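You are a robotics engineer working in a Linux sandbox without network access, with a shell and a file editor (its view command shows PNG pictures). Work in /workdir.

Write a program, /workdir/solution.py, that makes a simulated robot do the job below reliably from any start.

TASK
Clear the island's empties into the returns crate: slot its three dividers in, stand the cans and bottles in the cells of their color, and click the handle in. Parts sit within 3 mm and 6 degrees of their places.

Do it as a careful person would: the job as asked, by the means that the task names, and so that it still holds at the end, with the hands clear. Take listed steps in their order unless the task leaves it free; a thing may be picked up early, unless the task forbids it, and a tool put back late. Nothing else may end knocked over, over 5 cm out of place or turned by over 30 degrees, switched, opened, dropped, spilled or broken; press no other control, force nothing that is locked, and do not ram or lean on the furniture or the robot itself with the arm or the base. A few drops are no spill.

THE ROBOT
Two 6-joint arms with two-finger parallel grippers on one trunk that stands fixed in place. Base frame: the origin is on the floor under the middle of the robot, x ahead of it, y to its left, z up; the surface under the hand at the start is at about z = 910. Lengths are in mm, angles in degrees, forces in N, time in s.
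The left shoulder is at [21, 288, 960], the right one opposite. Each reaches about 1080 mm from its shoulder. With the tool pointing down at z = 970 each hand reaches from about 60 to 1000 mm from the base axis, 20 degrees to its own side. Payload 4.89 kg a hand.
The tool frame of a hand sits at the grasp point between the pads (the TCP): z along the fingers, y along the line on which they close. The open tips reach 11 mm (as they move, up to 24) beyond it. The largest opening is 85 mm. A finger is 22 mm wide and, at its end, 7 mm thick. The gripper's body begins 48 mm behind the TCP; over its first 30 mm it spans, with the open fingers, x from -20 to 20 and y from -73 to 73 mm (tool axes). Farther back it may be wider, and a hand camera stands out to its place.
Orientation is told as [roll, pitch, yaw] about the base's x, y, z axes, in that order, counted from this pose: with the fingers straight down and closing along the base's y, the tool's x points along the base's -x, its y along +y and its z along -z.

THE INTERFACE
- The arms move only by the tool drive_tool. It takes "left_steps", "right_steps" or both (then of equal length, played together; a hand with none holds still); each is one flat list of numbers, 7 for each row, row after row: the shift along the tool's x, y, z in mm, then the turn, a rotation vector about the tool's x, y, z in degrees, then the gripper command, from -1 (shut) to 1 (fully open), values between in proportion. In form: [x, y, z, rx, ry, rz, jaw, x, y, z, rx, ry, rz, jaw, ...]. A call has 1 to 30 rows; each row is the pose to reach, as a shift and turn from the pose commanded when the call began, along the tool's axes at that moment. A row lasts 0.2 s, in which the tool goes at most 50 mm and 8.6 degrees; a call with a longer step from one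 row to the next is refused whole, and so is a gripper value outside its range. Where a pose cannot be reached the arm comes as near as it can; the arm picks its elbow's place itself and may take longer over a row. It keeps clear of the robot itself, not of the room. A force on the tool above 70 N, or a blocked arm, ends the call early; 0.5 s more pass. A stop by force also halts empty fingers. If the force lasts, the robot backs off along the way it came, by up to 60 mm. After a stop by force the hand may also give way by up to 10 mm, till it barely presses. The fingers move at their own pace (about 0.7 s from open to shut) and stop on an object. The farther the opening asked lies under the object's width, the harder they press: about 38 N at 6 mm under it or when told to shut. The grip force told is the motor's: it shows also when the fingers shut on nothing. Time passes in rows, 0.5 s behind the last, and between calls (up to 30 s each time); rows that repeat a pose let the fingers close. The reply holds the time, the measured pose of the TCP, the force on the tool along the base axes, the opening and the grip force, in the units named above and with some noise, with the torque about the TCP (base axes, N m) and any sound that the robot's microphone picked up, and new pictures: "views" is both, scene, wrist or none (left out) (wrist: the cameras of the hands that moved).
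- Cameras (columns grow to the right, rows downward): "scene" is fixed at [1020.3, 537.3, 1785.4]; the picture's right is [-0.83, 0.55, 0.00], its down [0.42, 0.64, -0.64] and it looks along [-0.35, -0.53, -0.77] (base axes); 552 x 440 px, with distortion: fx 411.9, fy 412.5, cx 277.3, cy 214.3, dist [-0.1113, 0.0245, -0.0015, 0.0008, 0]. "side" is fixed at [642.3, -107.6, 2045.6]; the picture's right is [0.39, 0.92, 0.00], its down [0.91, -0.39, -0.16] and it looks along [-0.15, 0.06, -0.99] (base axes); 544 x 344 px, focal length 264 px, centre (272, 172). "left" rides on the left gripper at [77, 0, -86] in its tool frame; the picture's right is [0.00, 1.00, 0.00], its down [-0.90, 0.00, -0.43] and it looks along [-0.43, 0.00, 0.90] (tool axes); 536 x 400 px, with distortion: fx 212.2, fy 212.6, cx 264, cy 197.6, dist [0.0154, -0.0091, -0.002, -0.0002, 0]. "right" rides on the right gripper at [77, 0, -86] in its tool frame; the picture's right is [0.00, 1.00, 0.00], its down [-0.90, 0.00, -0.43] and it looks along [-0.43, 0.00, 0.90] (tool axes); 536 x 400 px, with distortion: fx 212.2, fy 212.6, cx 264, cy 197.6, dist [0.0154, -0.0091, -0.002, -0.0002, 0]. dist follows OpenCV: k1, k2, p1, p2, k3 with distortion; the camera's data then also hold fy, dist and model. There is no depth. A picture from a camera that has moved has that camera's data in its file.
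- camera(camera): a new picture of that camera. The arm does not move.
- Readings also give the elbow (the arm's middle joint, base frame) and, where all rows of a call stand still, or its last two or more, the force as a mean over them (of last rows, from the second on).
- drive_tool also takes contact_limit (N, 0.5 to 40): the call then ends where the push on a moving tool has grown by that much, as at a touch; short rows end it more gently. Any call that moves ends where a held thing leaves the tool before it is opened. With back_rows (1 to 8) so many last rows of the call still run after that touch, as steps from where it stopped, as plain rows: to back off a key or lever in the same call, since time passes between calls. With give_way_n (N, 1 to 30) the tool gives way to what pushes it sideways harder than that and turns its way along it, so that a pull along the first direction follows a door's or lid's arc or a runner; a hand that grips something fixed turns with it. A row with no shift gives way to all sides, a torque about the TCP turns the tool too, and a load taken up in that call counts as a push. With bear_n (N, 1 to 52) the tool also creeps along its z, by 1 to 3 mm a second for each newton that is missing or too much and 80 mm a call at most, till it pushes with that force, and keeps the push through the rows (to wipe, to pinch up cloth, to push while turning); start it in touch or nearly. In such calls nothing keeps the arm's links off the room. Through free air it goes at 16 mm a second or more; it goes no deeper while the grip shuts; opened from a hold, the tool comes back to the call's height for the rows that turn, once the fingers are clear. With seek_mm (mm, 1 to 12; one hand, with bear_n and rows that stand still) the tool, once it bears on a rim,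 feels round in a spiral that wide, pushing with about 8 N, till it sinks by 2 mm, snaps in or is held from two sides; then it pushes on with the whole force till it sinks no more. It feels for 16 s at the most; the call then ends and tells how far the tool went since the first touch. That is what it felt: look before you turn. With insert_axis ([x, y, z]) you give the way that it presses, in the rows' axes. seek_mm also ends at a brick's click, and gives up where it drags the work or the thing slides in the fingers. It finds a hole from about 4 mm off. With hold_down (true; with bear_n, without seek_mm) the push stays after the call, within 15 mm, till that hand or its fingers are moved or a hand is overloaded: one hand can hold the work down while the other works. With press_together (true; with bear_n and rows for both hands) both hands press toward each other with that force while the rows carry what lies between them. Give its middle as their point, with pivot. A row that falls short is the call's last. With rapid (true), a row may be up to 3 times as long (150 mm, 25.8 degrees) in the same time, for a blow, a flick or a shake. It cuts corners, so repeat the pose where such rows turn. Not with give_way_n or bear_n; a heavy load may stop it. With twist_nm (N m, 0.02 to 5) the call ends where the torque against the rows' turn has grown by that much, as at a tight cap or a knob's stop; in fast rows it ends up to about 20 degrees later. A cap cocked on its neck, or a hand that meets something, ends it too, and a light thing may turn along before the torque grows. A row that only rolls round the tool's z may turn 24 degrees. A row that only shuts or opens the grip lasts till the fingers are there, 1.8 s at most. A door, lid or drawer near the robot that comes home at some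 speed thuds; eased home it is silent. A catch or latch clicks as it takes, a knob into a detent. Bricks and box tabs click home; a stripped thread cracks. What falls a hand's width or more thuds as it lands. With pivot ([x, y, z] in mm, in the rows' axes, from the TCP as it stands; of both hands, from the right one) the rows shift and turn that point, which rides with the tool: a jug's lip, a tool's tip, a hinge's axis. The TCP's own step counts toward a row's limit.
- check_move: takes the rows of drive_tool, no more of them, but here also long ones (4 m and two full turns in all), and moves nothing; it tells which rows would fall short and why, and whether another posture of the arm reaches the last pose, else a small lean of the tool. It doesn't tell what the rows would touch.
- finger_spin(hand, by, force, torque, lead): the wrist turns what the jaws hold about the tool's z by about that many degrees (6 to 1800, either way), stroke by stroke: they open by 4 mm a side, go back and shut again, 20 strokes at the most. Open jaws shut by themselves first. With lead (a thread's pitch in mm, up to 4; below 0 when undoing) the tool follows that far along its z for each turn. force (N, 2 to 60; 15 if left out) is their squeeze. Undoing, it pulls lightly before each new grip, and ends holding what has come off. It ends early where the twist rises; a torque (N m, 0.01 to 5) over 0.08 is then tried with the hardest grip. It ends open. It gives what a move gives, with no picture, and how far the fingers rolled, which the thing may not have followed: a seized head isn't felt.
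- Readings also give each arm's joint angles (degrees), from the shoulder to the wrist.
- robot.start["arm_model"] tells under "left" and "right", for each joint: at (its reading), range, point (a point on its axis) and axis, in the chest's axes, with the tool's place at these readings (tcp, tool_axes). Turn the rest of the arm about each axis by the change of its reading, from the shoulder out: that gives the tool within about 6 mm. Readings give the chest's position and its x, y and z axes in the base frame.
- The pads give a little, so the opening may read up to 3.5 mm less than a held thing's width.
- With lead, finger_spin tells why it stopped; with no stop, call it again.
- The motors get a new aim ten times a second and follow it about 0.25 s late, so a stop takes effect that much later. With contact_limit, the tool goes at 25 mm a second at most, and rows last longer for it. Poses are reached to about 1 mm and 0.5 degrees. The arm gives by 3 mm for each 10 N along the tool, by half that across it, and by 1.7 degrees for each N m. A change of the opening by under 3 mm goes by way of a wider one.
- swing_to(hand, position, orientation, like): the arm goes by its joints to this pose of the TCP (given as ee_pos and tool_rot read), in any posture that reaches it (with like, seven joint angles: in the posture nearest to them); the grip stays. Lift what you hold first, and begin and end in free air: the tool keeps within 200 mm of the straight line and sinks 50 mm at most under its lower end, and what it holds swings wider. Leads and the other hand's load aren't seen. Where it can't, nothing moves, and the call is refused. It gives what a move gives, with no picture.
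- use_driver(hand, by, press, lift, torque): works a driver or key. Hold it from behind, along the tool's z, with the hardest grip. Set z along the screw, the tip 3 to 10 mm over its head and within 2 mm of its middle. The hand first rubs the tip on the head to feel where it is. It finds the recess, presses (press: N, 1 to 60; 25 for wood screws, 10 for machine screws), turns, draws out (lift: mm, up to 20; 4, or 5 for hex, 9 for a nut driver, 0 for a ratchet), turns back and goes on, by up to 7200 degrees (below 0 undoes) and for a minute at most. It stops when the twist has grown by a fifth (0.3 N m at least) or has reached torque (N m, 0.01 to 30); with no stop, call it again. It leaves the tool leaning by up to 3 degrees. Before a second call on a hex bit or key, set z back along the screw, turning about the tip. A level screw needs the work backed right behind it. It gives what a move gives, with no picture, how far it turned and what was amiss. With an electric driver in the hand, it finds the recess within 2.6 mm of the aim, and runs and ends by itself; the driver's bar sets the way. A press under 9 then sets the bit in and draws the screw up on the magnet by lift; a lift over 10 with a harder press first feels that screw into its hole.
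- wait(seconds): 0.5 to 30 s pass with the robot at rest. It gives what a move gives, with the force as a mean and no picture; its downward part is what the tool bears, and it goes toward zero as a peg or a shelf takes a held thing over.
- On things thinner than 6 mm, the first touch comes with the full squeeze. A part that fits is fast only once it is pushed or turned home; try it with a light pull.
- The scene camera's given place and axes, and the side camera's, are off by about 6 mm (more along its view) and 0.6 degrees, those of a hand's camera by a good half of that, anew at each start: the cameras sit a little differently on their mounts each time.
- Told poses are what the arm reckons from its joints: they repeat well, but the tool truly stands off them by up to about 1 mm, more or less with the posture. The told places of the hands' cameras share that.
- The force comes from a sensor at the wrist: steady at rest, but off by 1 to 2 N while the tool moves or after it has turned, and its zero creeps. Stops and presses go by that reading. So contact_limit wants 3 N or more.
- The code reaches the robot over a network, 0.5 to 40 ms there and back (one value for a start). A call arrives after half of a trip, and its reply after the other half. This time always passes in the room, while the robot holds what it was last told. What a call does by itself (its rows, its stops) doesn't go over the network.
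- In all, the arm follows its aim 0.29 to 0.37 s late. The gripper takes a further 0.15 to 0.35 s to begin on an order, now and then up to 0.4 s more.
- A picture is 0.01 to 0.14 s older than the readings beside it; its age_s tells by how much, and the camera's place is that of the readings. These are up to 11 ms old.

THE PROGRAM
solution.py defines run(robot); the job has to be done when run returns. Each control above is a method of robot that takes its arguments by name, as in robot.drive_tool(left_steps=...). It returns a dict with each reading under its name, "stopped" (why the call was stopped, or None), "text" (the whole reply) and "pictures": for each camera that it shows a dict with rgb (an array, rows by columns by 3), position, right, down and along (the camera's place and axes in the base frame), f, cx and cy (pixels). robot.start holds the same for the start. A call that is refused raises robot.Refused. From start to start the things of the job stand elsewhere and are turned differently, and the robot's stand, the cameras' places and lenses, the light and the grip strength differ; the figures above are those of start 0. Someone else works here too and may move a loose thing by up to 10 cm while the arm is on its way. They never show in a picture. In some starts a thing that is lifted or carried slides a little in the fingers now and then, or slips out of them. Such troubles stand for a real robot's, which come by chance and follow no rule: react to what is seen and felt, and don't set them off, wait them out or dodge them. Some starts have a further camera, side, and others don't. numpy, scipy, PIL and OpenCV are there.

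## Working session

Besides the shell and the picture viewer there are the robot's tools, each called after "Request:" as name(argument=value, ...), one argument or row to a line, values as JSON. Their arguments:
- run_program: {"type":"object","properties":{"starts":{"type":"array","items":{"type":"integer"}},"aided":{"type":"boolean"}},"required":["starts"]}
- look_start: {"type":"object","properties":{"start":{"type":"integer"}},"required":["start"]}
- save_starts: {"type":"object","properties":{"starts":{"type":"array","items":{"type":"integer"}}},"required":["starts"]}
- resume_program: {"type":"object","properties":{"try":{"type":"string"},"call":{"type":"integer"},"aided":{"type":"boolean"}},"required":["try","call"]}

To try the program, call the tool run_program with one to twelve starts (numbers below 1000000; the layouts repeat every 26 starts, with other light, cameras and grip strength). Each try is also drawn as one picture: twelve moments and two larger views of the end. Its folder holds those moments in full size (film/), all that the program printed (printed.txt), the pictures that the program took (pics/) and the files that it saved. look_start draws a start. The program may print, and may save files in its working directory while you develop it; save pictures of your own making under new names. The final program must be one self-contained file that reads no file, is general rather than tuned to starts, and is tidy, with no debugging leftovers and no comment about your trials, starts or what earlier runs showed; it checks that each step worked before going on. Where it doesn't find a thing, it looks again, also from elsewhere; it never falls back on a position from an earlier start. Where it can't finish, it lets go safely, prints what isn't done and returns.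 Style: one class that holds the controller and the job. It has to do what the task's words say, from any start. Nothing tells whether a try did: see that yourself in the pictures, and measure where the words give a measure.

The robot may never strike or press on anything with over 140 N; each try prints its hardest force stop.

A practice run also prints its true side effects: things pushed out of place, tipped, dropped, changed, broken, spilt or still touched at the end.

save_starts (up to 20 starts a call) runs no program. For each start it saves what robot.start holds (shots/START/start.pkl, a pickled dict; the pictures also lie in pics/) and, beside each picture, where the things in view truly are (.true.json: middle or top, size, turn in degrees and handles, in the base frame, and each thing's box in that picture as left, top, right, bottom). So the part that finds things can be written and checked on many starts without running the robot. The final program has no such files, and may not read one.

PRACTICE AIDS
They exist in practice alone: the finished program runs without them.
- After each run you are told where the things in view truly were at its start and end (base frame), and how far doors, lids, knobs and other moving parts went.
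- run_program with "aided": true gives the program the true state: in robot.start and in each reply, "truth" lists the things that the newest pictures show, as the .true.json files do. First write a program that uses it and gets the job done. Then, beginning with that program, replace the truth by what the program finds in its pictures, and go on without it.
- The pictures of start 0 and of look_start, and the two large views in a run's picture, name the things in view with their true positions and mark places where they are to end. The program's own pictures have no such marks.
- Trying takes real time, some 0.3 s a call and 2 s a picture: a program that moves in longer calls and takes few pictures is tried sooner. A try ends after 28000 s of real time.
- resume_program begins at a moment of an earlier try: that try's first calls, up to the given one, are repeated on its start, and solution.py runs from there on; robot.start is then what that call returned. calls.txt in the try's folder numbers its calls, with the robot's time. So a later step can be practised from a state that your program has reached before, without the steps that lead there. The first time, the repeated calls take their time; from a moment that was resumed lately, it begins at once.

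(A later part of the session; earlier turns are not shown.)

```bash
cd /workdir && ls && wc -l src/*.py && cat src/a_geom.py
```

```text
all.py
base.py
dv.py
ev.sh
exp3.py
exp4.py
fake.py
fake2.py
lay.py
m1.py
m2.py
m3.py
m4.py
m5.py
m6.py
m7.py
m8.py
mont.py
o0.txt
o1.txt
pics
runs
shots
solution.py
src
start0
t1.py
t2.py
t3.py
tw.py
v
vt.py
xl11.npy
xl6.npy
  432 src/a_geom.py
  251 src/b_plan.py
  109 src/c_view.py
  137 src/d_fit.py
  117 src/d_look.py
  472 src/e_job.py
 1518 total
"""Packs the returns crate: dividers in, cans and bottles into their cells, handle clicked in.

Lengths are in mm, angles in degrees, forces in N. A pose is a 4 x 4 matrix in the base frame.
"""
import heapq
from collections import Counter
from functools import partial
from itertools import combinations, cycle, product, takewhile
from types import SimpleNamespace as Record

import cv2
import numpy as np
from scipy import ndimage
from scipy.spatial.distance import cdist
from scipy.spatial.transform import Rotation

# ------------------------------------------------------------------------------------ poses

UP = np.array([0.0, 0.0, 1.0])
DOWN = np.diag([-1.0, 1.0, -1.0, 1.0])


def pose(place=(0, 0, 0), turn=(0, 0, 0)):
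    """The pose with this place and this rotation vector."""
    result = np.eye(4)
    result[:3, :3] = cv2.Rodrigues(np.radians(np.array(turn, float)))[0]
    result[:3, 3] = place
    return result


def yawed(angle, place=(0, 0, 0)):
    return pose(place, (0, 0, angle))


def shifted(frame, shift):
    result = frame.copy()
    result[:3, 3] += shift
    return result


def inverse(frame):
    return np.linalg.inv(frame)


def apply(frame, points):
    return np.asarray(points, float) @ frame[:3, :3].T + frame[:3, 3]


def turn_of(frame):
    return Rotation.from_matrix(frame[:3, :3]).as_rotvec(degrees=True)


def yaw_of(frame):
    return np.degrees(np.arctan2(frame[1, 0], frame[0, 0]))


def lean_of(frame):
    return np.degrees(np.arccos(np.clip(frame[2, 2], -1, 1)))


def norm(vectors):
    return np.sqrt(np.einsum("...i,...i", vectors, vectors))


def unit(vectors):
    return vectors / np.maximum(norm(vectors), 1e-9)[..., None]


def wrap(angle, period=360):
    return (angle + period / 2) % period - period / 2


def apart(first, second):
    """The distance and the angle between two poses."""
    change = inverse(first) @ second
    return norm(change[:3, 3]), norm(turn_of(change))


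def line(first, last, step=20.0, step_angle=6.0):
    """Evenly spaced poses behind `first`, up to `last`."""
    change = inverse(first) @ last
    shift, turn = change[:3, 3], turn_of(change)
    count = int(max(1, np.ceil(norm(shift) / step), np.ceil(norm(turn) / step_angle)))
    return [first @ pose(shift * k / count, turn * k / count) for k in range(1, count + 1)]


def chain(poses, step=20.0):
    """The poses with straight lines between them."""
    return [poses[0]] + [p for a, b in zip(poses, poses[1:]) for p in line(a, b, step)]


# ----------------------------------------------------------------------------------- things

TABLE = 910.0
FLOOR, RIM, POST = 9.0, 54.0, 217.0      # heights in the crate
PITCH = 79.0                             # from cell to cell
COLUMN = {"red": -PITCH, "green": 0.0, "bottle": PITCH}
ROUND = tuple(COLUMN)
CANS = ("red", "green")
DIVIDERS = ("long", "short")
SLIM = (*DIVIDERS, "handle")
LOOSE = (*ROUND, "handle")                # what can be set down anywhere
HALF_LENGTH = {"long": 115.0, "short": 75.5, "handle": 132.0}
FOOT = {"crate": 0.0, "block": 0.0, "long": 31.0, "short": 31.0, "handle": 9.0,
        "red": 61.0, "green": 61.0, "bottle": 100.0}


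def box(centre, half):
    return Record(shape="box", centre=np.array(centre, float), half=np.array(half, float))


def drum(radius, low, high, middle=(0, 0)):
    return Record(shape="drum", centre=np.array([*middle, (low + high) / 2]),
                  half=np.array([radius, radius, (high - low) / 2]))


def relief(heights):
    """A solid that rises to these heights on a grid of 10 mm."""
    empty = np.arange(0, 400, 10) >= heights[..., None]
    return Record(shape="relief", centre=np.zeros(3), half=10.0 * np.array(empty.shape),
                  distances=ndimage.distance_transform_edt(empty, 10) - 7)


def lathe(*rings):
    """Points on rings, each given by radius and height."""
    return np.array([(r * np.cos(a), r * np.sin(a), z) for r, z in rings
                     for a in np.radians(np.arange(0, 360, 10))])


SOLIDS = {
    "crate": [box((0, 0, 4), (124, 84.5, 4))]
    + [box((0, s * 80.5, 27), (124, 4, 27)) for s in (-1, 1)]
    + [box((s * 120, 0, 27), (4, 84.5, 27)) for s in (-1, 1)]
    + [box((s * 120, 0, 135.5), (4, 18, 81.5)) for s in (-1, 1)],
    "island": [box((465, 1500, -450.5), (465, 1500, 450))],
    "block": [box((0, 0, 4), (75, 66.5, 4))],
    "long": [box((0, 0, 0), (115, 2.5, 31))],
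    "short": [box((0, 0, 0), (75.5, 2.5, 31))],
    "handle": [box((0, 0, 0), (126, 6, 6))] + [box((s * 129, 0, 0), (3, 11, 9)) for s in (-1, 1)],
    "red": [drum(33, -61, 49), drum(28, 49, 61)],
    "green": [drum(33, -61, 49), drum(28, 49, 61)],
    "bottle": [drum(32, -100, 58), drum(25, 58, 76), drum(15.5, 76, 104)],
}


def make_thing(kind, frame, solids=None):
    return Record(kind=kind, pose=frame, solids=solids or SOLIDS[kind], seat=None, snags=0, views=[])


def without(things, *left_out):
    return [t for t in things if not any(t is other for other in left_out)]


def solid_distance(solid, points):
    """Signed distance of points, given in the thing's frame, from one of its solids."""
    if solid.shape == "relief":
        return ndimage.map_coordinates(solid.distances, points.T / 10, order=1, mode="nearest").T
    over = np.abs(points - solid.centre)
    if solid.shape == "drum":
        over = np.stack([norm(over[..., :2]), over[..., 2]], -1) - solid.half[1:]
    else:
        over = over - solid.half
    return norm(np.maximum(over, 0)) + np.minimum(over.max(-1), 0)


def clearances(centres, radii, things, cap=60.0):
    """How far each sphere stays from the nearest thing, up to `cap`."""
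    points, sizes = centres.reshape(-1, 3), np.broadcast_to(radii, centres.shape[:-1]).ravel()
    result = np.full(len(points), cap)
    low = np.flatnonzero(points[:, 2] - sizes < TABLE + 260 + cap)
    x, y, size = points[low, 0], points[low, 1], sizes[low]
    for thing in things:
        reach = max(norm(np.abs(s.centre) + s.half) for s in thing.solids) + cap
        near = low[np.hypot(x - thing.pose[0, 3], y - thing.pose[1, 3]) < reach + size]
        if len(near):
            local = (points[near] - thing.pose[:3, 3]) @ thing.pose[:3, :3]
            distance = np.min([solid_distance(s, local) for s in thing.solids], 0)
            result[near] = np.minimum(result[near], distance - sizes[near])
    return result.reshape(centres.shape[:-1])


def passage(solid, eye, points, grow):
    """How much of each line of sight runs through a solid; all is in the thing's frame."""
    if solid.shape == "relief":
        return (solid_distance(solid, np.linspace(points, eye, 25)) < -5).sum(0)
    origin, rays, half = eye - solid.centre, points - eye + 1e-9, solid.half + grow
    ends = np.sort([(-half - origin) / rays, (half - origin) / rays], 0)
    if solid.shape == "drum":
        square = np.square(rays[:, :2]).sum(1)
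        middle = -(rays[:, :2] @ origin[:2]) / square
        spread = middle ** 2 - (origin[:2] @ origin[:2] - half[0] ** 2) / square
        ends[:, :, 0] = middle + np.sqrt(np.maximum(spread, 0)) * [[-1], [1]]
    return np.maximum(ends[1].min(1).clip(0, 1) - ends[0].max(1).clip(0, 1), 0) * norm(rays)


def hidden(eye, points, things, grow=0.0):
    """Which points the things, grown by so much, hide from the eye."""
    result = np.zeros(len(points), bool)
    for thing in things:
        into = inverse(thing.pose)
        for solid in thing.solids:
            result |= passage(solid, apply(into, eye), apply(into, points), grow) > 0.3
    return result


def skin(solid, spacing=16.0):
    """Points along the edges of a box or all round a drum."""
    axes = [np.linspace(-h, h, int(2 * h / spacing) + 2) for h in solid.half]
    if solid.shape == "drum":
        return solid.centre + lathe(*[(solid.half[0], z) for z in axes[2]])[::3]
    grid = np.array(list(product(*axes)))
    return solid.centre + grid[(np.abs(grid) > solid.half - 1e-6).sum(1) >= 2]


SKIN = {kind: np.concatenate([skin(solid) for solid in SOLIDS[kind]])
        for kind in SOLIDS if kind != "island"}

# ------------------------------------------------------------------------------------- arms

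HANDS = ("left", "right")
OTHER = {"left": "right", "right": "left"}
SIDE = {"left": 1.0, "right": -1.0}
SHOULDER = {hand: np.array([60.0, 420.0 * SIDE[hand], 960.0]) for hand in HANDS}
UPPER_ARM, FOREARM, WRIST_ASIDE, WRIST_AHEAD, TOOL_LENGTH = 425.0, 392.0, 134.0, 100.0, 242.0
OPEN = 85.0
ARM_RADII = np.r_[np.repeat([72, 72, 74, 78, 78, 62, 60, 59, 58, 57, 55, 52], 2), [46] * 4, 0]
PARK = {hand: pose((310, 300 * SIDE[hand], 1380)) @ DOWN for hand in HANDS}


def tip_of(gap):
    """How far the finger tips reach beyond the TCP at this opening."""
    return np.sqrt(57.15 ** 2 - (gap / 2 - 5) ** 2) - 32.7


def hand_spheres(gap):
    """Spheres (x, y, z, radius) in the tool frame: of the fingers, and of the rest of the hand."""
    y, tip = gap / 2, tip_of(gap)
    finger = [(8, y + 3.5, tip - 3.3, 3.5), (6, y + 6, tip - 11, 6), (6, y + 6, tip - 21, 6),
              (6, y + 6, tip - 31, 6), (6, y + 9, tip - 45, 9), (5, y + 21, tip - 47, 9)]
    knuckle, hinge = np.array([y + 21, tip - 47]), np.array([52 + gap / 8, -62 - gap * gap / 360])
    finger += [(4, *(knuckle + (hinge - knuckle) * k / 3), 10) for k in (1, 2, 3)]
    finger += [(11, y / 2 + 10, tip / 2 - 63, 9)]
    fingers = np.concatenate([np.array(finger) * (a, b, 1, 1) for a in (-1, 1) for b in (-1, 1)])
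    body = [(0, 14, -65, 21), (0, -14, -65, 21), (0, 28, -88, 24), (0, -28, -88, 24),
            (0, 0, -108, 38), (0, 0, -130, 41), (0, 0, -155, 45), (0, 0, -185, 46),
            (0, 0, -215, 46), (83, 10, -100, 22), (83, -10, -100, 22), (55, 0, -116, 22),
            (18, 0, -102, 22), (-42, 0, -170, 10)]
    body += [(-46, side, z, 17) for side in (-6, 6) for z in (-94, -112)]
    return fingers, np.array(body, float)


def arm_posture(hand, poses):
    """For tool poses: the slack to the arm's limits, and sphere centres along its links."""
    side, along = SIDE[hand], poses[:, :3, 2]
    wrist = poses[:, :3, 3] - TOOL_LENGTH * along - SHOULDER[hand]
    radial = norm(wrist[:, :2])
    heading = (np.arctan2(wrist[:, 1], wrist[:, 0])
               + side * np.arcsin(WRIST_ASIDE / np.maximum(radial, WRIST_ASIDE)))
    ahead = np.stack([np.cos(heading), np.sin(heading), 0 * heading], 1)
    across = np.cross(UP, ahead)
    link = np.cross(along, across)
    bend = np.degrees(np.arcsin(np.minimum(norm(link), 1)))
    link = unit(link)
    end = wrist - WRIST_AHEAD * link + side * WRIST_ASIDE * across
    span = norm(end)
    opening = (UPPER_ARM ** 2 + span ** 2 - FOREARM ** 2) / (2 * UPPER_ARM * span)
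    rise = np.arctan2(end[:, 2], (end * ahead).sum(1)) + np.arccos(np.clip(opening, -1, 1))
    elbow = UPPER_ARM * (np.cos(rise)[:, None] * ahead + np.sin(rise)[:, None] * UP)
    roll = np.degrees(np.arccos(np.clip(-(poses[:, :3, 0] * link).sum(1), -1, 1)))
    inward = -side * across
    centres = [elbow * k + inward * d for k in (0.3, 0.48, 0.65, 0.83, 1) for d in (120, 165)]
    centres += [elbow + (end - elbow) * k / 6 + inward * d for k in range(7) for d in (-25, 15)]
    centres += [end + inward * 70, wrist - 105 * link, wrist - 50 * link, wrist - 10 * along]
    centres += [47 * ahead + 235 * inward - 60 * UP]  # the shoulder's corner, below the island's top
    slack = np.stack([812 - span, 3 * (171 - roll),
                      np.min([span - 200, radial - 190, 3 * (bend - 18)], 0)], 1)
    return slack, np.stack(centres, 1) + SHOULDER[hand]


def robot_spheres(hand, tool):
    """All spheres (x, y, z, radius) of one arm with its hand."""
    jaws = [(0, y, z, 40) for y in (-38, 38) for z in (-10, -60)]
    spheres = np.concatenate([hand_spheres(OPEN)[1], jaws])
    spheres[:, :3] = apply(tool, spheres[:, :3])
    return np.concatenate([spheres, np.c_[arm_posture(hand, tool[None])[1][0], ARM_RADII]])


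PARKED = {hand: robot_spheres(hand, PARK[hand]) for hand in HANDS}


def margins(hand, poses, gap, things, load=None, other_arm=None):
    """For each pose, the room left at the joints and around arm, hand, fingers and load."""
    poses = np.asarray(poses)
    slack, arm = arm_posture(hand, poses)
    if slack.min() < 0:
        return slack
    groups = [(arm, ARM_RADII + 6)]
    fingers, body = hand_spheres(gap)
    for spheres in [body + (0, 0, 0, 3), fingers] + ([] if load is None else [load]):
        centres = spheres[:, :3] @ poses[:, :3, :3].transpose(0, 2, 1) + poses[:, None, :3, 3]
        groups.append((centres, spheres[:, 3]))
    centres = np.concatenate([c for c, _ in groups], 1)
    radii = np.concatenate([r for _, r in groups])
    starts = np.cumsum([0] + [len(r) for _, r in groups[:-1]])
    room = np.minimum.reduceat(clearances(centres, radii, things), starts, 1)
    if other_arm is None:
        other_arm = PARKED[OTHER[hand]]
    some = np.r_[:starts[2], starts[2]:len(radii):5]
    own = np.r_[starts[1]:starts[2], starts[2]:len(radii):5]
    upper = np.concatenate([arm[:, :10:2], (arm[:, :1] - 0.3 * arm[:, 8:9]) / 0.7], 1)
    to_other = cdist(centres[:, some].reshape(-1, 3), other_arm[:, :3]) - other_arm[:, 3]
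    to_other = to_other.reshape(len(poses), len(some), -1)
    to_own = norm(centres[:, own, None] - upper[:, None]) - ARM_RADII[0]
    to_robot = np.minimum((to_other.min(2) - radii[some]).min(1) - 30,
                          (to_own.min(2) - radii[own]).min(1) - 10)
    return np.c_[slack, to_robot, room]


def tightness(room):
    """A cost for each row of margins: nothing when all is roomy, infinite on a touch."""
    cost = (100 / (np.clip(room, 0, 50) + 3) - 100 / 53).sum(-1)
    return np.where(room.min(-1) < 0, np.inf, cost)


def to_state(hand, tool):
    """A tool pose as place, yaw (as the wrist has to wind to it) and lean."""
    x, y, z, w = Rotation.from_matrix((tool @ DOWN)[:3, :3]).as_quat()
    wrist = tool[:3, 3] - TOOL_LENGTH * tool[:3, 2] - SHOULDER[hand]
    heading = np.degrees(np.arctan2(wrist[1], wrist[0])
                         + SIDE[hand] * np.arcsin(min(1, WRIST_ASIDE / norm(wrist[:2]))))
    link = np.cross(tool[:3, 2], yawed(heading)[:3, 1])
    roll = np.degrees(np.arctan2(-link @ tool[:3, 1], -link @ tool[:3, 0]))
    yaw = heading + roll + wrap(2 * np.degrees(np.arctan2(z, w)) - heading - roll)
    return np.r_[tool[:3, 3], yaw, turn_of(yawed(-yaw) @ tool @ DOWN)[:2]]


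def from_state(state):
    return yawed(state[3], state[:3]) @ pose(turn=(state[4], state[5], 0)) @ DOWN


def state_line(first, last, step):
    change = last - first
    count = int(max(1, np.ceil(norm(change[:3]) / step),
                    np.ceil((abs(change[3]) + norm(change[4:])) / (step / 4.5))))
    return [from_state(first + change * k / count) for k in range(1, count + 1)]


def waypoints(hand, first, last):
    """States above both ends of a route and drawn back toward the shoulder."""
    states = []
    for own, far in ((first, last), (last, first)):
        back = unit((SHOULDER[hand] - own[:3]) * (1, 1, 0))
        aside = np.cross(UP, back)
        for rise, pull, slide in ((35, 0, 0), (80, 0, 0), (140, 0, 0), (210, 0, 0), (280, 0, 0),
                                  (20, 70, 0), (70, 50, 0), (140, 100, 0), (220, 170, 0),
                                  (160, 280, 0), (290, 330, 0), (30, 30, 90), (30, 30, -90),
                                  (90, 110, 180), (90, 110, -180), (160, -120, 0)):
            place = own[:3] + rise * UP + pull * back + slide * aside
            states.append(np.r_[place, own[3:]])
            if rise >= 140:
                states += [np.r_[place, far[3:]], np.r_[place, (own[3] + far[3]) / 2, 0, 0]]
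    return states


def scattered(first, last, count):
    """Random states around both ends of a route, for ways out of a tight corner."""
    random = np.random.default_rng(count)
    spread = random.uniform(0.2, 1.5, (count, 1)) * (90, 90, 70, 35, 16, 16)
    steps = random.normal((0, 0, 0.8, 0, 0, 0), 1, (count, 6)) * spread
    return [*(first + steps), *(last + steps)]


def search_route(states, room_at):
    """The cheapest free way from the first state to the second by any others, or None."""
    ends = [room_at([from_state(state)]) for state in states[:2]]

    def length(a, b):
        change = states[a] - states[b]
        return norm(change[:3]) + 1.5 * abs(change[3]) + 3 * norm(change[4:])

    def price(a, b):
        poses = np.array(state_line(states[a], states[b], 12.0))
        room = room_at(poses)
        for end, own in enumerate(ends):
            if end in (a, b) and own.min() < 1:
                close = norm(poses[:, :3, 3] - states[end][:3]) < 60
                count = min(room.shape[1], own.shape[1])
                room[close, :count] += np.maximum(1 - own[0, :count], 0)
        return length(a, b) + 25 + 4 * tightness(room).sum()

    def rest(node):
        return (node != 1) * (2 * length(node, 1) + arrival)

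    arrival = 16 * tightness(np.maximum(ends[1], 1)).sum()
    parent, queue = {}, [(0.0, True, 0.0, 0, 0)]
    while queue and 1 not in parent:
        _, priced, cost, node, before = heapq.heappop(queue)
        if node in parent:
            continue
        if not priced:
            cost += price(before, node)
            if np.isfinite(cost):
                heapq.heappush(queue, (cost + rest(node), True, cost, node, before))
            continue
        parent[node] = before
        for after in set(range(len(states))) - set(parent):
            guess = cost + 1.3 * length(node, after) + 25 + rest(after)
            heapq.heappush(queue, (guess, False, cost, after, node))
    if 1 not in parent:
        return None
    poses, node = [], 1
    while node:
        poses = state_line(states[parent[node]], states[node], 34.0) + poses
        node = parent[node]
        poses = [from_state(states[node])] * bool(node) + poses
    return poses


def find_route(hand, start, goal, gap, things, load=None, other_arm=None):
    """A free way between two tool poses as a list of poses, or None."""
    def room_at(poses):
        return margins(hand, poses, gap, things, load, other_arm) - 3

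    if margins(hand, [goal], gap, things, None, other_arm).min() < -3:
        return None
    states = [to_state(hand, start), to_state(hand, goal)]
    for more in (waypoints(hand, *states), scattered(*states, 80), scattered(*states, 200)):
        states += [state for state in more if room_at([from_state(state)]).min() > 2]
        route = search_route(states, room_at)
        if route:
            return route
    return None
```

```bash
cd /workdir && cat src/b_plan.py
```

```text
# ------------------------------------------------------------------------- grips and seats

APPROACH, HALF_BACK, LIFT = pose((0, 0, -50)), pose((0, 0, -25)), 34.0
EYE = np.array([77.0, 0.0, -86.0])       # the hand's camera in the tool frame
SIGHT = unit(np.array([-0.11, 0.0, 1.0]))  # the middle of its view past the fingers
SET_DOWN = [[pose((0, 0, 35)), np.eye(4)]]


def grip_at(point, back, tilt, width, opening, cost=0.0, cant=0):
    """A way to hold a thing: the tool tilts about the jaws' line, `back` behind a point on it.

    A grip that also cants sideways reaches farther, but only serves to move the thing nearer.
    """
    return Record(pose=pose(point, (0, -tilt, 0)) @ pose((0, 0, back)) @ DOWN, width=width,
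                  opening=opening, cant=cant, cost=cost + (tilt / 20) ** 2 + max(tilt, 0) / 15)


def grips(kind):
    """The ways to hold a thing of this kind, the best first."""
    if kind in DIVIDERS:
        places = (0, -20, 20, -62, 62) if kind == "long" else (-30, 30, -42, 42)
        found = [grip_at((x, 0, 17.5), 8, tilt, 5, 24, abs(x) / 8)
                 for x in places for tilt in range(-40, 31, 10)]
    elif kind == "handle":
        found = [grip_at((x, 0, abs(tilt) / 5.5 - 2.5), 20, tilt, 12, 34, abs(x) / 5)
                 for x in (0, -40, 40) for tilt in range(-50, 41, 10)]
        found += [grip_at((x, 0, abs(tilt) / 5.5 - 2.5), 20 + abs(cant) / 3.5, tilt, 12, 26,
                          8 + abs(x) / 30 + cant ** 2 / 6, cant) for x in (0, -105, 105)
                  for tilt in range(-40, 41, 20) for cant in (-12, -7, -2, 2, 7, 12)]
    elif kind == "crate":
        found = [grip_at((x, y, 38), 10, tilt, 8, 44, abs(x) / 20)
                 for x in (0, -79, 79) for y in (-80.5, 80.5) for tilt in range(-60, 61, 15)]
    elif kind == "bottle":
        found = [grip_at((0, 0, 98), 8, tilt, 30, 60) for tilt in range(-75, 76, 15)]
    else:
        found = [grip_at((0, 0, 37), 0, tilt, 65, OPEN) for tilt in range(-75, 76, 15)]
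    return sorted(found, key=lambda grip: grip.cost)


def turns_of(kind):
    """The turns about its own z that leave a thing's shape as it is."""
    return np.array([yawed(a) for a in range(0, 360, 15 if kind in ROUND else 180)])


def seats(kind):
    """Where things of this kind belong, in the crate's frame."""
    if kind in ROUND:
        return [pose((COLUMN[kind], s * PITCH / 2, FLOOR + FOOT[kind])) for s in (-1, 1)]
    if kind == "short":
        return [yawed(90, (s * PITCH / 2, 0, FLOOR + FOOT[kind])) for s in (-1, 1)]
    return [pose((0, 0, FLOOR + FOOT[kind] if kind == "long" else POST - 11))]


def entries(kind):
    """Ways into the seat, each as poses of the thing relative to it."""
    if kind == "long":  # it only just fits between the posts, so it turns in low down
        return [[yawed(a, (0, 0, 60)), pose((0, 0, 60)), np.eye(4)] for a in (-24, 24)]
    height = {"short": 76, "handle": 36}.get(kind, 80)
    return [[pose((0, 0, height)), np.eye(4)]]


def sidestep(thing):
    """A small offset from the goal: another one each time the thing has caught on an edge."""
    if thing.kind in ROUND:
        offsets = [(0, 0, 0)] + [(x, y, 0) for x in (-4, 4) for y in (-4, 4)]
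    else:
        offsets = [(x, 0, 0) for x in ((0, 0, 1, -1) if thing.kind in DIVIDERS else (0, 2, -2, 4, -4))]
    return pose(offsets[thing.snags % len(offsets)])


def misplacement(thing, frame):
    """How far the thing, or the worse of its ends, is from sitting at this pose."""
    reach = HALF_LENGTH.get(thing.kind, 0)
    ends = apply(inverse(frame) @ thing.pose, [(-reach, 0, 0), (reach, 0, 0)])
    return norm(np.abs(ends) - (reach, 0, 0)).max()


def load_spheres(kind, in_hand):
    """Spheres all over a held thing, in the tool frame, with room for it to slide down."""
    points = apply(in_hand, SKIN[kind] - 7 * UP * (SKIN[kind][:, 2:] < 0))
    return np.c_[points, np.full(len(points), 7.0)]


def way_costs(hand, ways, gap, things):
    """A cost for each way, a row of tool poses: the tighter the higher, infinite if it can't be."""
    ways = np.array(ways)
    slack = arm_posture(hand, ways.reshape(-1, 4, 4))[0].reshape(len(ways), -1)
    able = (slack.min(1) >= 0) & (ways[:, :, 2, 2].max(1) < -0.2)
    costs = np.full(len(ways), np.inf)
    if able.any():
        room = margins(hand, ways[able].reshape(-1, 4, 4), gap, things)
        costs[able] = tightness(room.reshape(able.sum(), ways.shape[1], -1).min(1))
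    return costs


def cheapest(options):
    return sorted((o for o in options if o and np.isfinite(o.cost)), key=lambda o: o.cost)


def pick_options(hand, thing, grip, things):
    """Ways to take the thing with this grip, the cheapest first."""
    turns = turns_of(thing.kind) @ pose(turn=(grip.cant, 0, 0))
    ways = [[tool @ APPROACH, tool @ HALF_BACK, tool, shifted(tool, LIFT * UP)]
            for tool in thing.pose @ turns @ grip.pose]
    costs = way_costs(hand, ways, grip.opening, without(things, thing))
    return cheapest(Record(cost=c, turn=t, tools=w) for c, t, w in zip(costs, turns, ways))


def place_options(hand, kind, grip, goal, ways, things):
    """Ways to bring a thing to the goal with this grip, the cheapest first."""
    options, turns = [], turns_of(kind)
    for way in ways:
        tools = goal.pose @ np.array(chain(way, 27.0)) @ turns[:, None] @ grip.pose
        tools = np.concatenate([tools, tools[:, -1:] @ [HALF_BACK, APPROACH]], 1)
        costs = way_costs(hand, tools, grip.width + 12, things)
        options += [Record(cost=c, goal=goal, way=way @ t, tools=w)
                    for c, t, w in zip(costs, turns, tools)]
    return cheapest(options)


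def plan_carry(thing, goal, things):
    """The best way for one hand to carry the thing to the goal, or None."""
    plans, others = [], without(things, thing)
    ways = SET_DOWN if goal.seat is None else entries(thing.kind)
    for grip, hand in product(grips(thing.kind), HANDS):
        if len(plans) > 1 and grip.cost > min(plan.cost for plan in plans):
            break
        if grip.cant and goal.seat is not None:
            continue
        picks = pick_options(hand, thing, grip, things)
        places = picks and place_options(hand, thing.kind, grip, goal, ways, others)
        plans += [Record(cost=grip.cost + pick.cost + place.cost, hand=hand, thing=thing, grip=grip,
                         pick=pick, place=place) for pick in picks[:1] for place in places[:1]]
    for plan in cheapest(plans)[:4]:
        hand, grip, load = plan.hand, plan.grip, load_spheres(thing.kind, inverse(plan.grip.pose))
        if (find_route(hand, plan.pick.tools[0], PARK[hand], grip.opening, things) and
                find_route(hand, plan.pick.tools[-1], plan.place.tools[0], grip.width, others, load)):
            return plan
    return None


def free_spots(thing, things):
    """Goals on the open island for the thing, the handiest first."""
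    island = next(t for t in things if t.kind == "island")
    headings = [0] if thing.kind in ROUND else range(0, 180, 30)
    frames = np.array([yawed(a, (x, y, TABLE + FOOT[thing.kind])) for a in headings
                       for x in range(330, 931, 30) for y in range(-600, 601, 30)])
    outline = np.array([apply(frame, SKIN[thing.kind][::5]) for frame in frames])
    inland = solid_distance(island.solids[0], apply(inverse(island.pose), outline - 450 * UP))
    room = clearances(outline, 0.0, without(things, thing, island), 90.0).min(1)
    reach = np.min([norm(frames[:, :3, 3] - SHOULDER[hand]) for hand in HANDS], 0)
    cost = np.maximum(reach - 720, 0) / 3 + norm(frames[:, :3, 3] - thing.pose[:3, 3]) / 15 - room
    spots = []
    for k in np.argsort(cost):
        if room[k] > 25 and inland[k].max() < -50 and len(spots) < 14 and all(
                sum(apart(frames[k], spot.pose)) > 85 for spot in spots + [thing]):
            spots.append(Record(pose=frames[k], seat=None))
    return spots


def plan_detour(moved, thing, goal, things):
    """The best way to set `moved` down so that the thing can then go to the goal, or None."""
    home, plans = moved.pose, []
    for spot in free_spots(moved, things):
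        plan = plan_carry(moved, spot, things)
        moved.pose = spot.pose
        onward = plan and plan_carry(thing, goal, things)
        moved.pose = home
        if onward:
            plan.cost = max(plan.cost, onward.cost) + 10
            plans.append(plan)
        if len(plans) == 2:
            break
    return min(plans, key=lambda p: p.cost, default=None)


def packing_cost(frame, things):
    """The cost of serving the most awkward seat, with the crate standing so."""
    things = [t for t in things if t.kind in ("island", "clutter")] + [make_thing("crate", frame)]
    worst = 0.0
    for kind in (*ROUND, *DIVIDERS, "handle"):
        for seat in seats(kind):
            best, goal = np.inf, Record(pose=frame @ seat)
            for grip, hand in product(grips(kind), HANDS):
                if max(worst, grip.cost) < best and not grip.cant:
                    options = place_options(hand, kind, grip, goal, entries(kind), things)
                    best = min([best] + [grip.cost + option.cost for option in options])
            worst = max(worst, best)
    return worst


def in_lane(lane, things):
    """The things that are in the way of a crate that goes through these poses."""
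    swept = np.array([apply(frame, SKIN["crate"][::3]) for frame in lane])
    return [t for t in things if t.kind not in ("crate", "island")
            and clearances(swept, 0.0, [t]).min() < 28]


def plan_lane(crate, things):
    """Poses along which to draw the crate over the island to where all seats are in reach."""
    lanes = []
    for x, y, angle in product(range(-360, 1, 30), range(-160, 161, 40), range(-40, 41, 20)):
        frames = line(crate.pose, shifted(crate.pose, (x, y, 0)) @ yawed(angle), 40, 10)
        blocking = in_lane(frames, things)
        if all(t.kind in LOOSE for t in blocking):
            reach = np.mean([norm(frames[-1][:3, 3] - SHOULDER[hand]) for hand in HANDS])
            lanes.append(Record(frames=frames, cost=5 * len(blocking) + abs(reach - 780) / 5))
    lanes = cheapest(lanes)[:20]
    for lane in lanes:
        lane.cost += packing_cost(lane.frames[-1], things)
    return next((lane.frames for lane in cheapest(lanes)), None)


def plan_drag(crate, lane, things):
    """The best way to hold the crate by a wall and draw it along the lane, or None."""
    plans, others = [], without(things, crate)
    before, after = (others + [make_thing("crate", frame)] for frame in (crate.pose, lane[-1]))
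    for grip, hand in product(grips("crate"), HANDS):
        for pick in pick_options(hand, crate, grip, before):
            way = [frame @ pick.turn @ grip.pose for frame in lane]
            cost = way_costs(hand, [way], grip.opening, others)[0] + grip.cost + pick.cost
            cost += way_costs(hand, [[way[-1], way[-1] @ APPROACH]], grip.opening, after)[0]
            plans.append(Record(cost=cost, hand=hand, thing=crate, grip=grip, pick=pick, way=way))
    return next(iter(cheapest(plans)), None)


def view_options(hand, thing, things, distance, lean):
    """Tool poses from which the hand's camera sees the thing, about so far off and so aslant."""
    slants = [(0, 0)] + list(product((15, 30, 45, 60), range(0, 360, 30)))
    choices = list(product(slants, range(0, 360, 30), (0, 60, 140, 260)))
    centre, others = thing.pose[:3, 3], without(things, thing)
    poses = np.array([yawed(side, centre) @ pose(turn=(0, slant, 0)) @ yawed(yaw) @ DOWN
                      @ pose(-EYE - (distance + more) * SIGHT) for (slant, side), yaw, more in choices])
    costs = np.array([abs(slant - lean) / 6 + more / 20 for (slant, _), _, more in choices])
    able = arm_posture(hand, poses)[0].min(1) > 15
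    poses, costs = poses[able], costs[able]
    if not able.any():
        return []
    costs += tightness(margins(hand, poses, OPEN, things) - 15) / 2
    if thing.kind in SLIM:  # its ends and its height show only from the side
        sights = np.abs(unit((inverse(thing.pose) @ poses @ [*EYE, 1])[:, :3]))
        costs += 12 * sights[:, 0] + 20 * np.maximum(0.45 - sights[:, 1], 0)
    points, options = apply(thing.pose, SKIN[thing.kind][::3]), []
    for k in np.argsort(costs)[:200]:
        x, y, z = (apply(inverse(poses[k]), points) - EYE).T
        missed = hidden(apply(poses[k], EYE), points + UP, others)
        missed |= (x > 0.3 * z) | (x < -0.65 * z) | (np.abs(y) > z)
        options.append(Record(cost=costs[k] + 14 * missed.mean(), hand=hand, tool=poses[k]))
    return cheapest(options)
```

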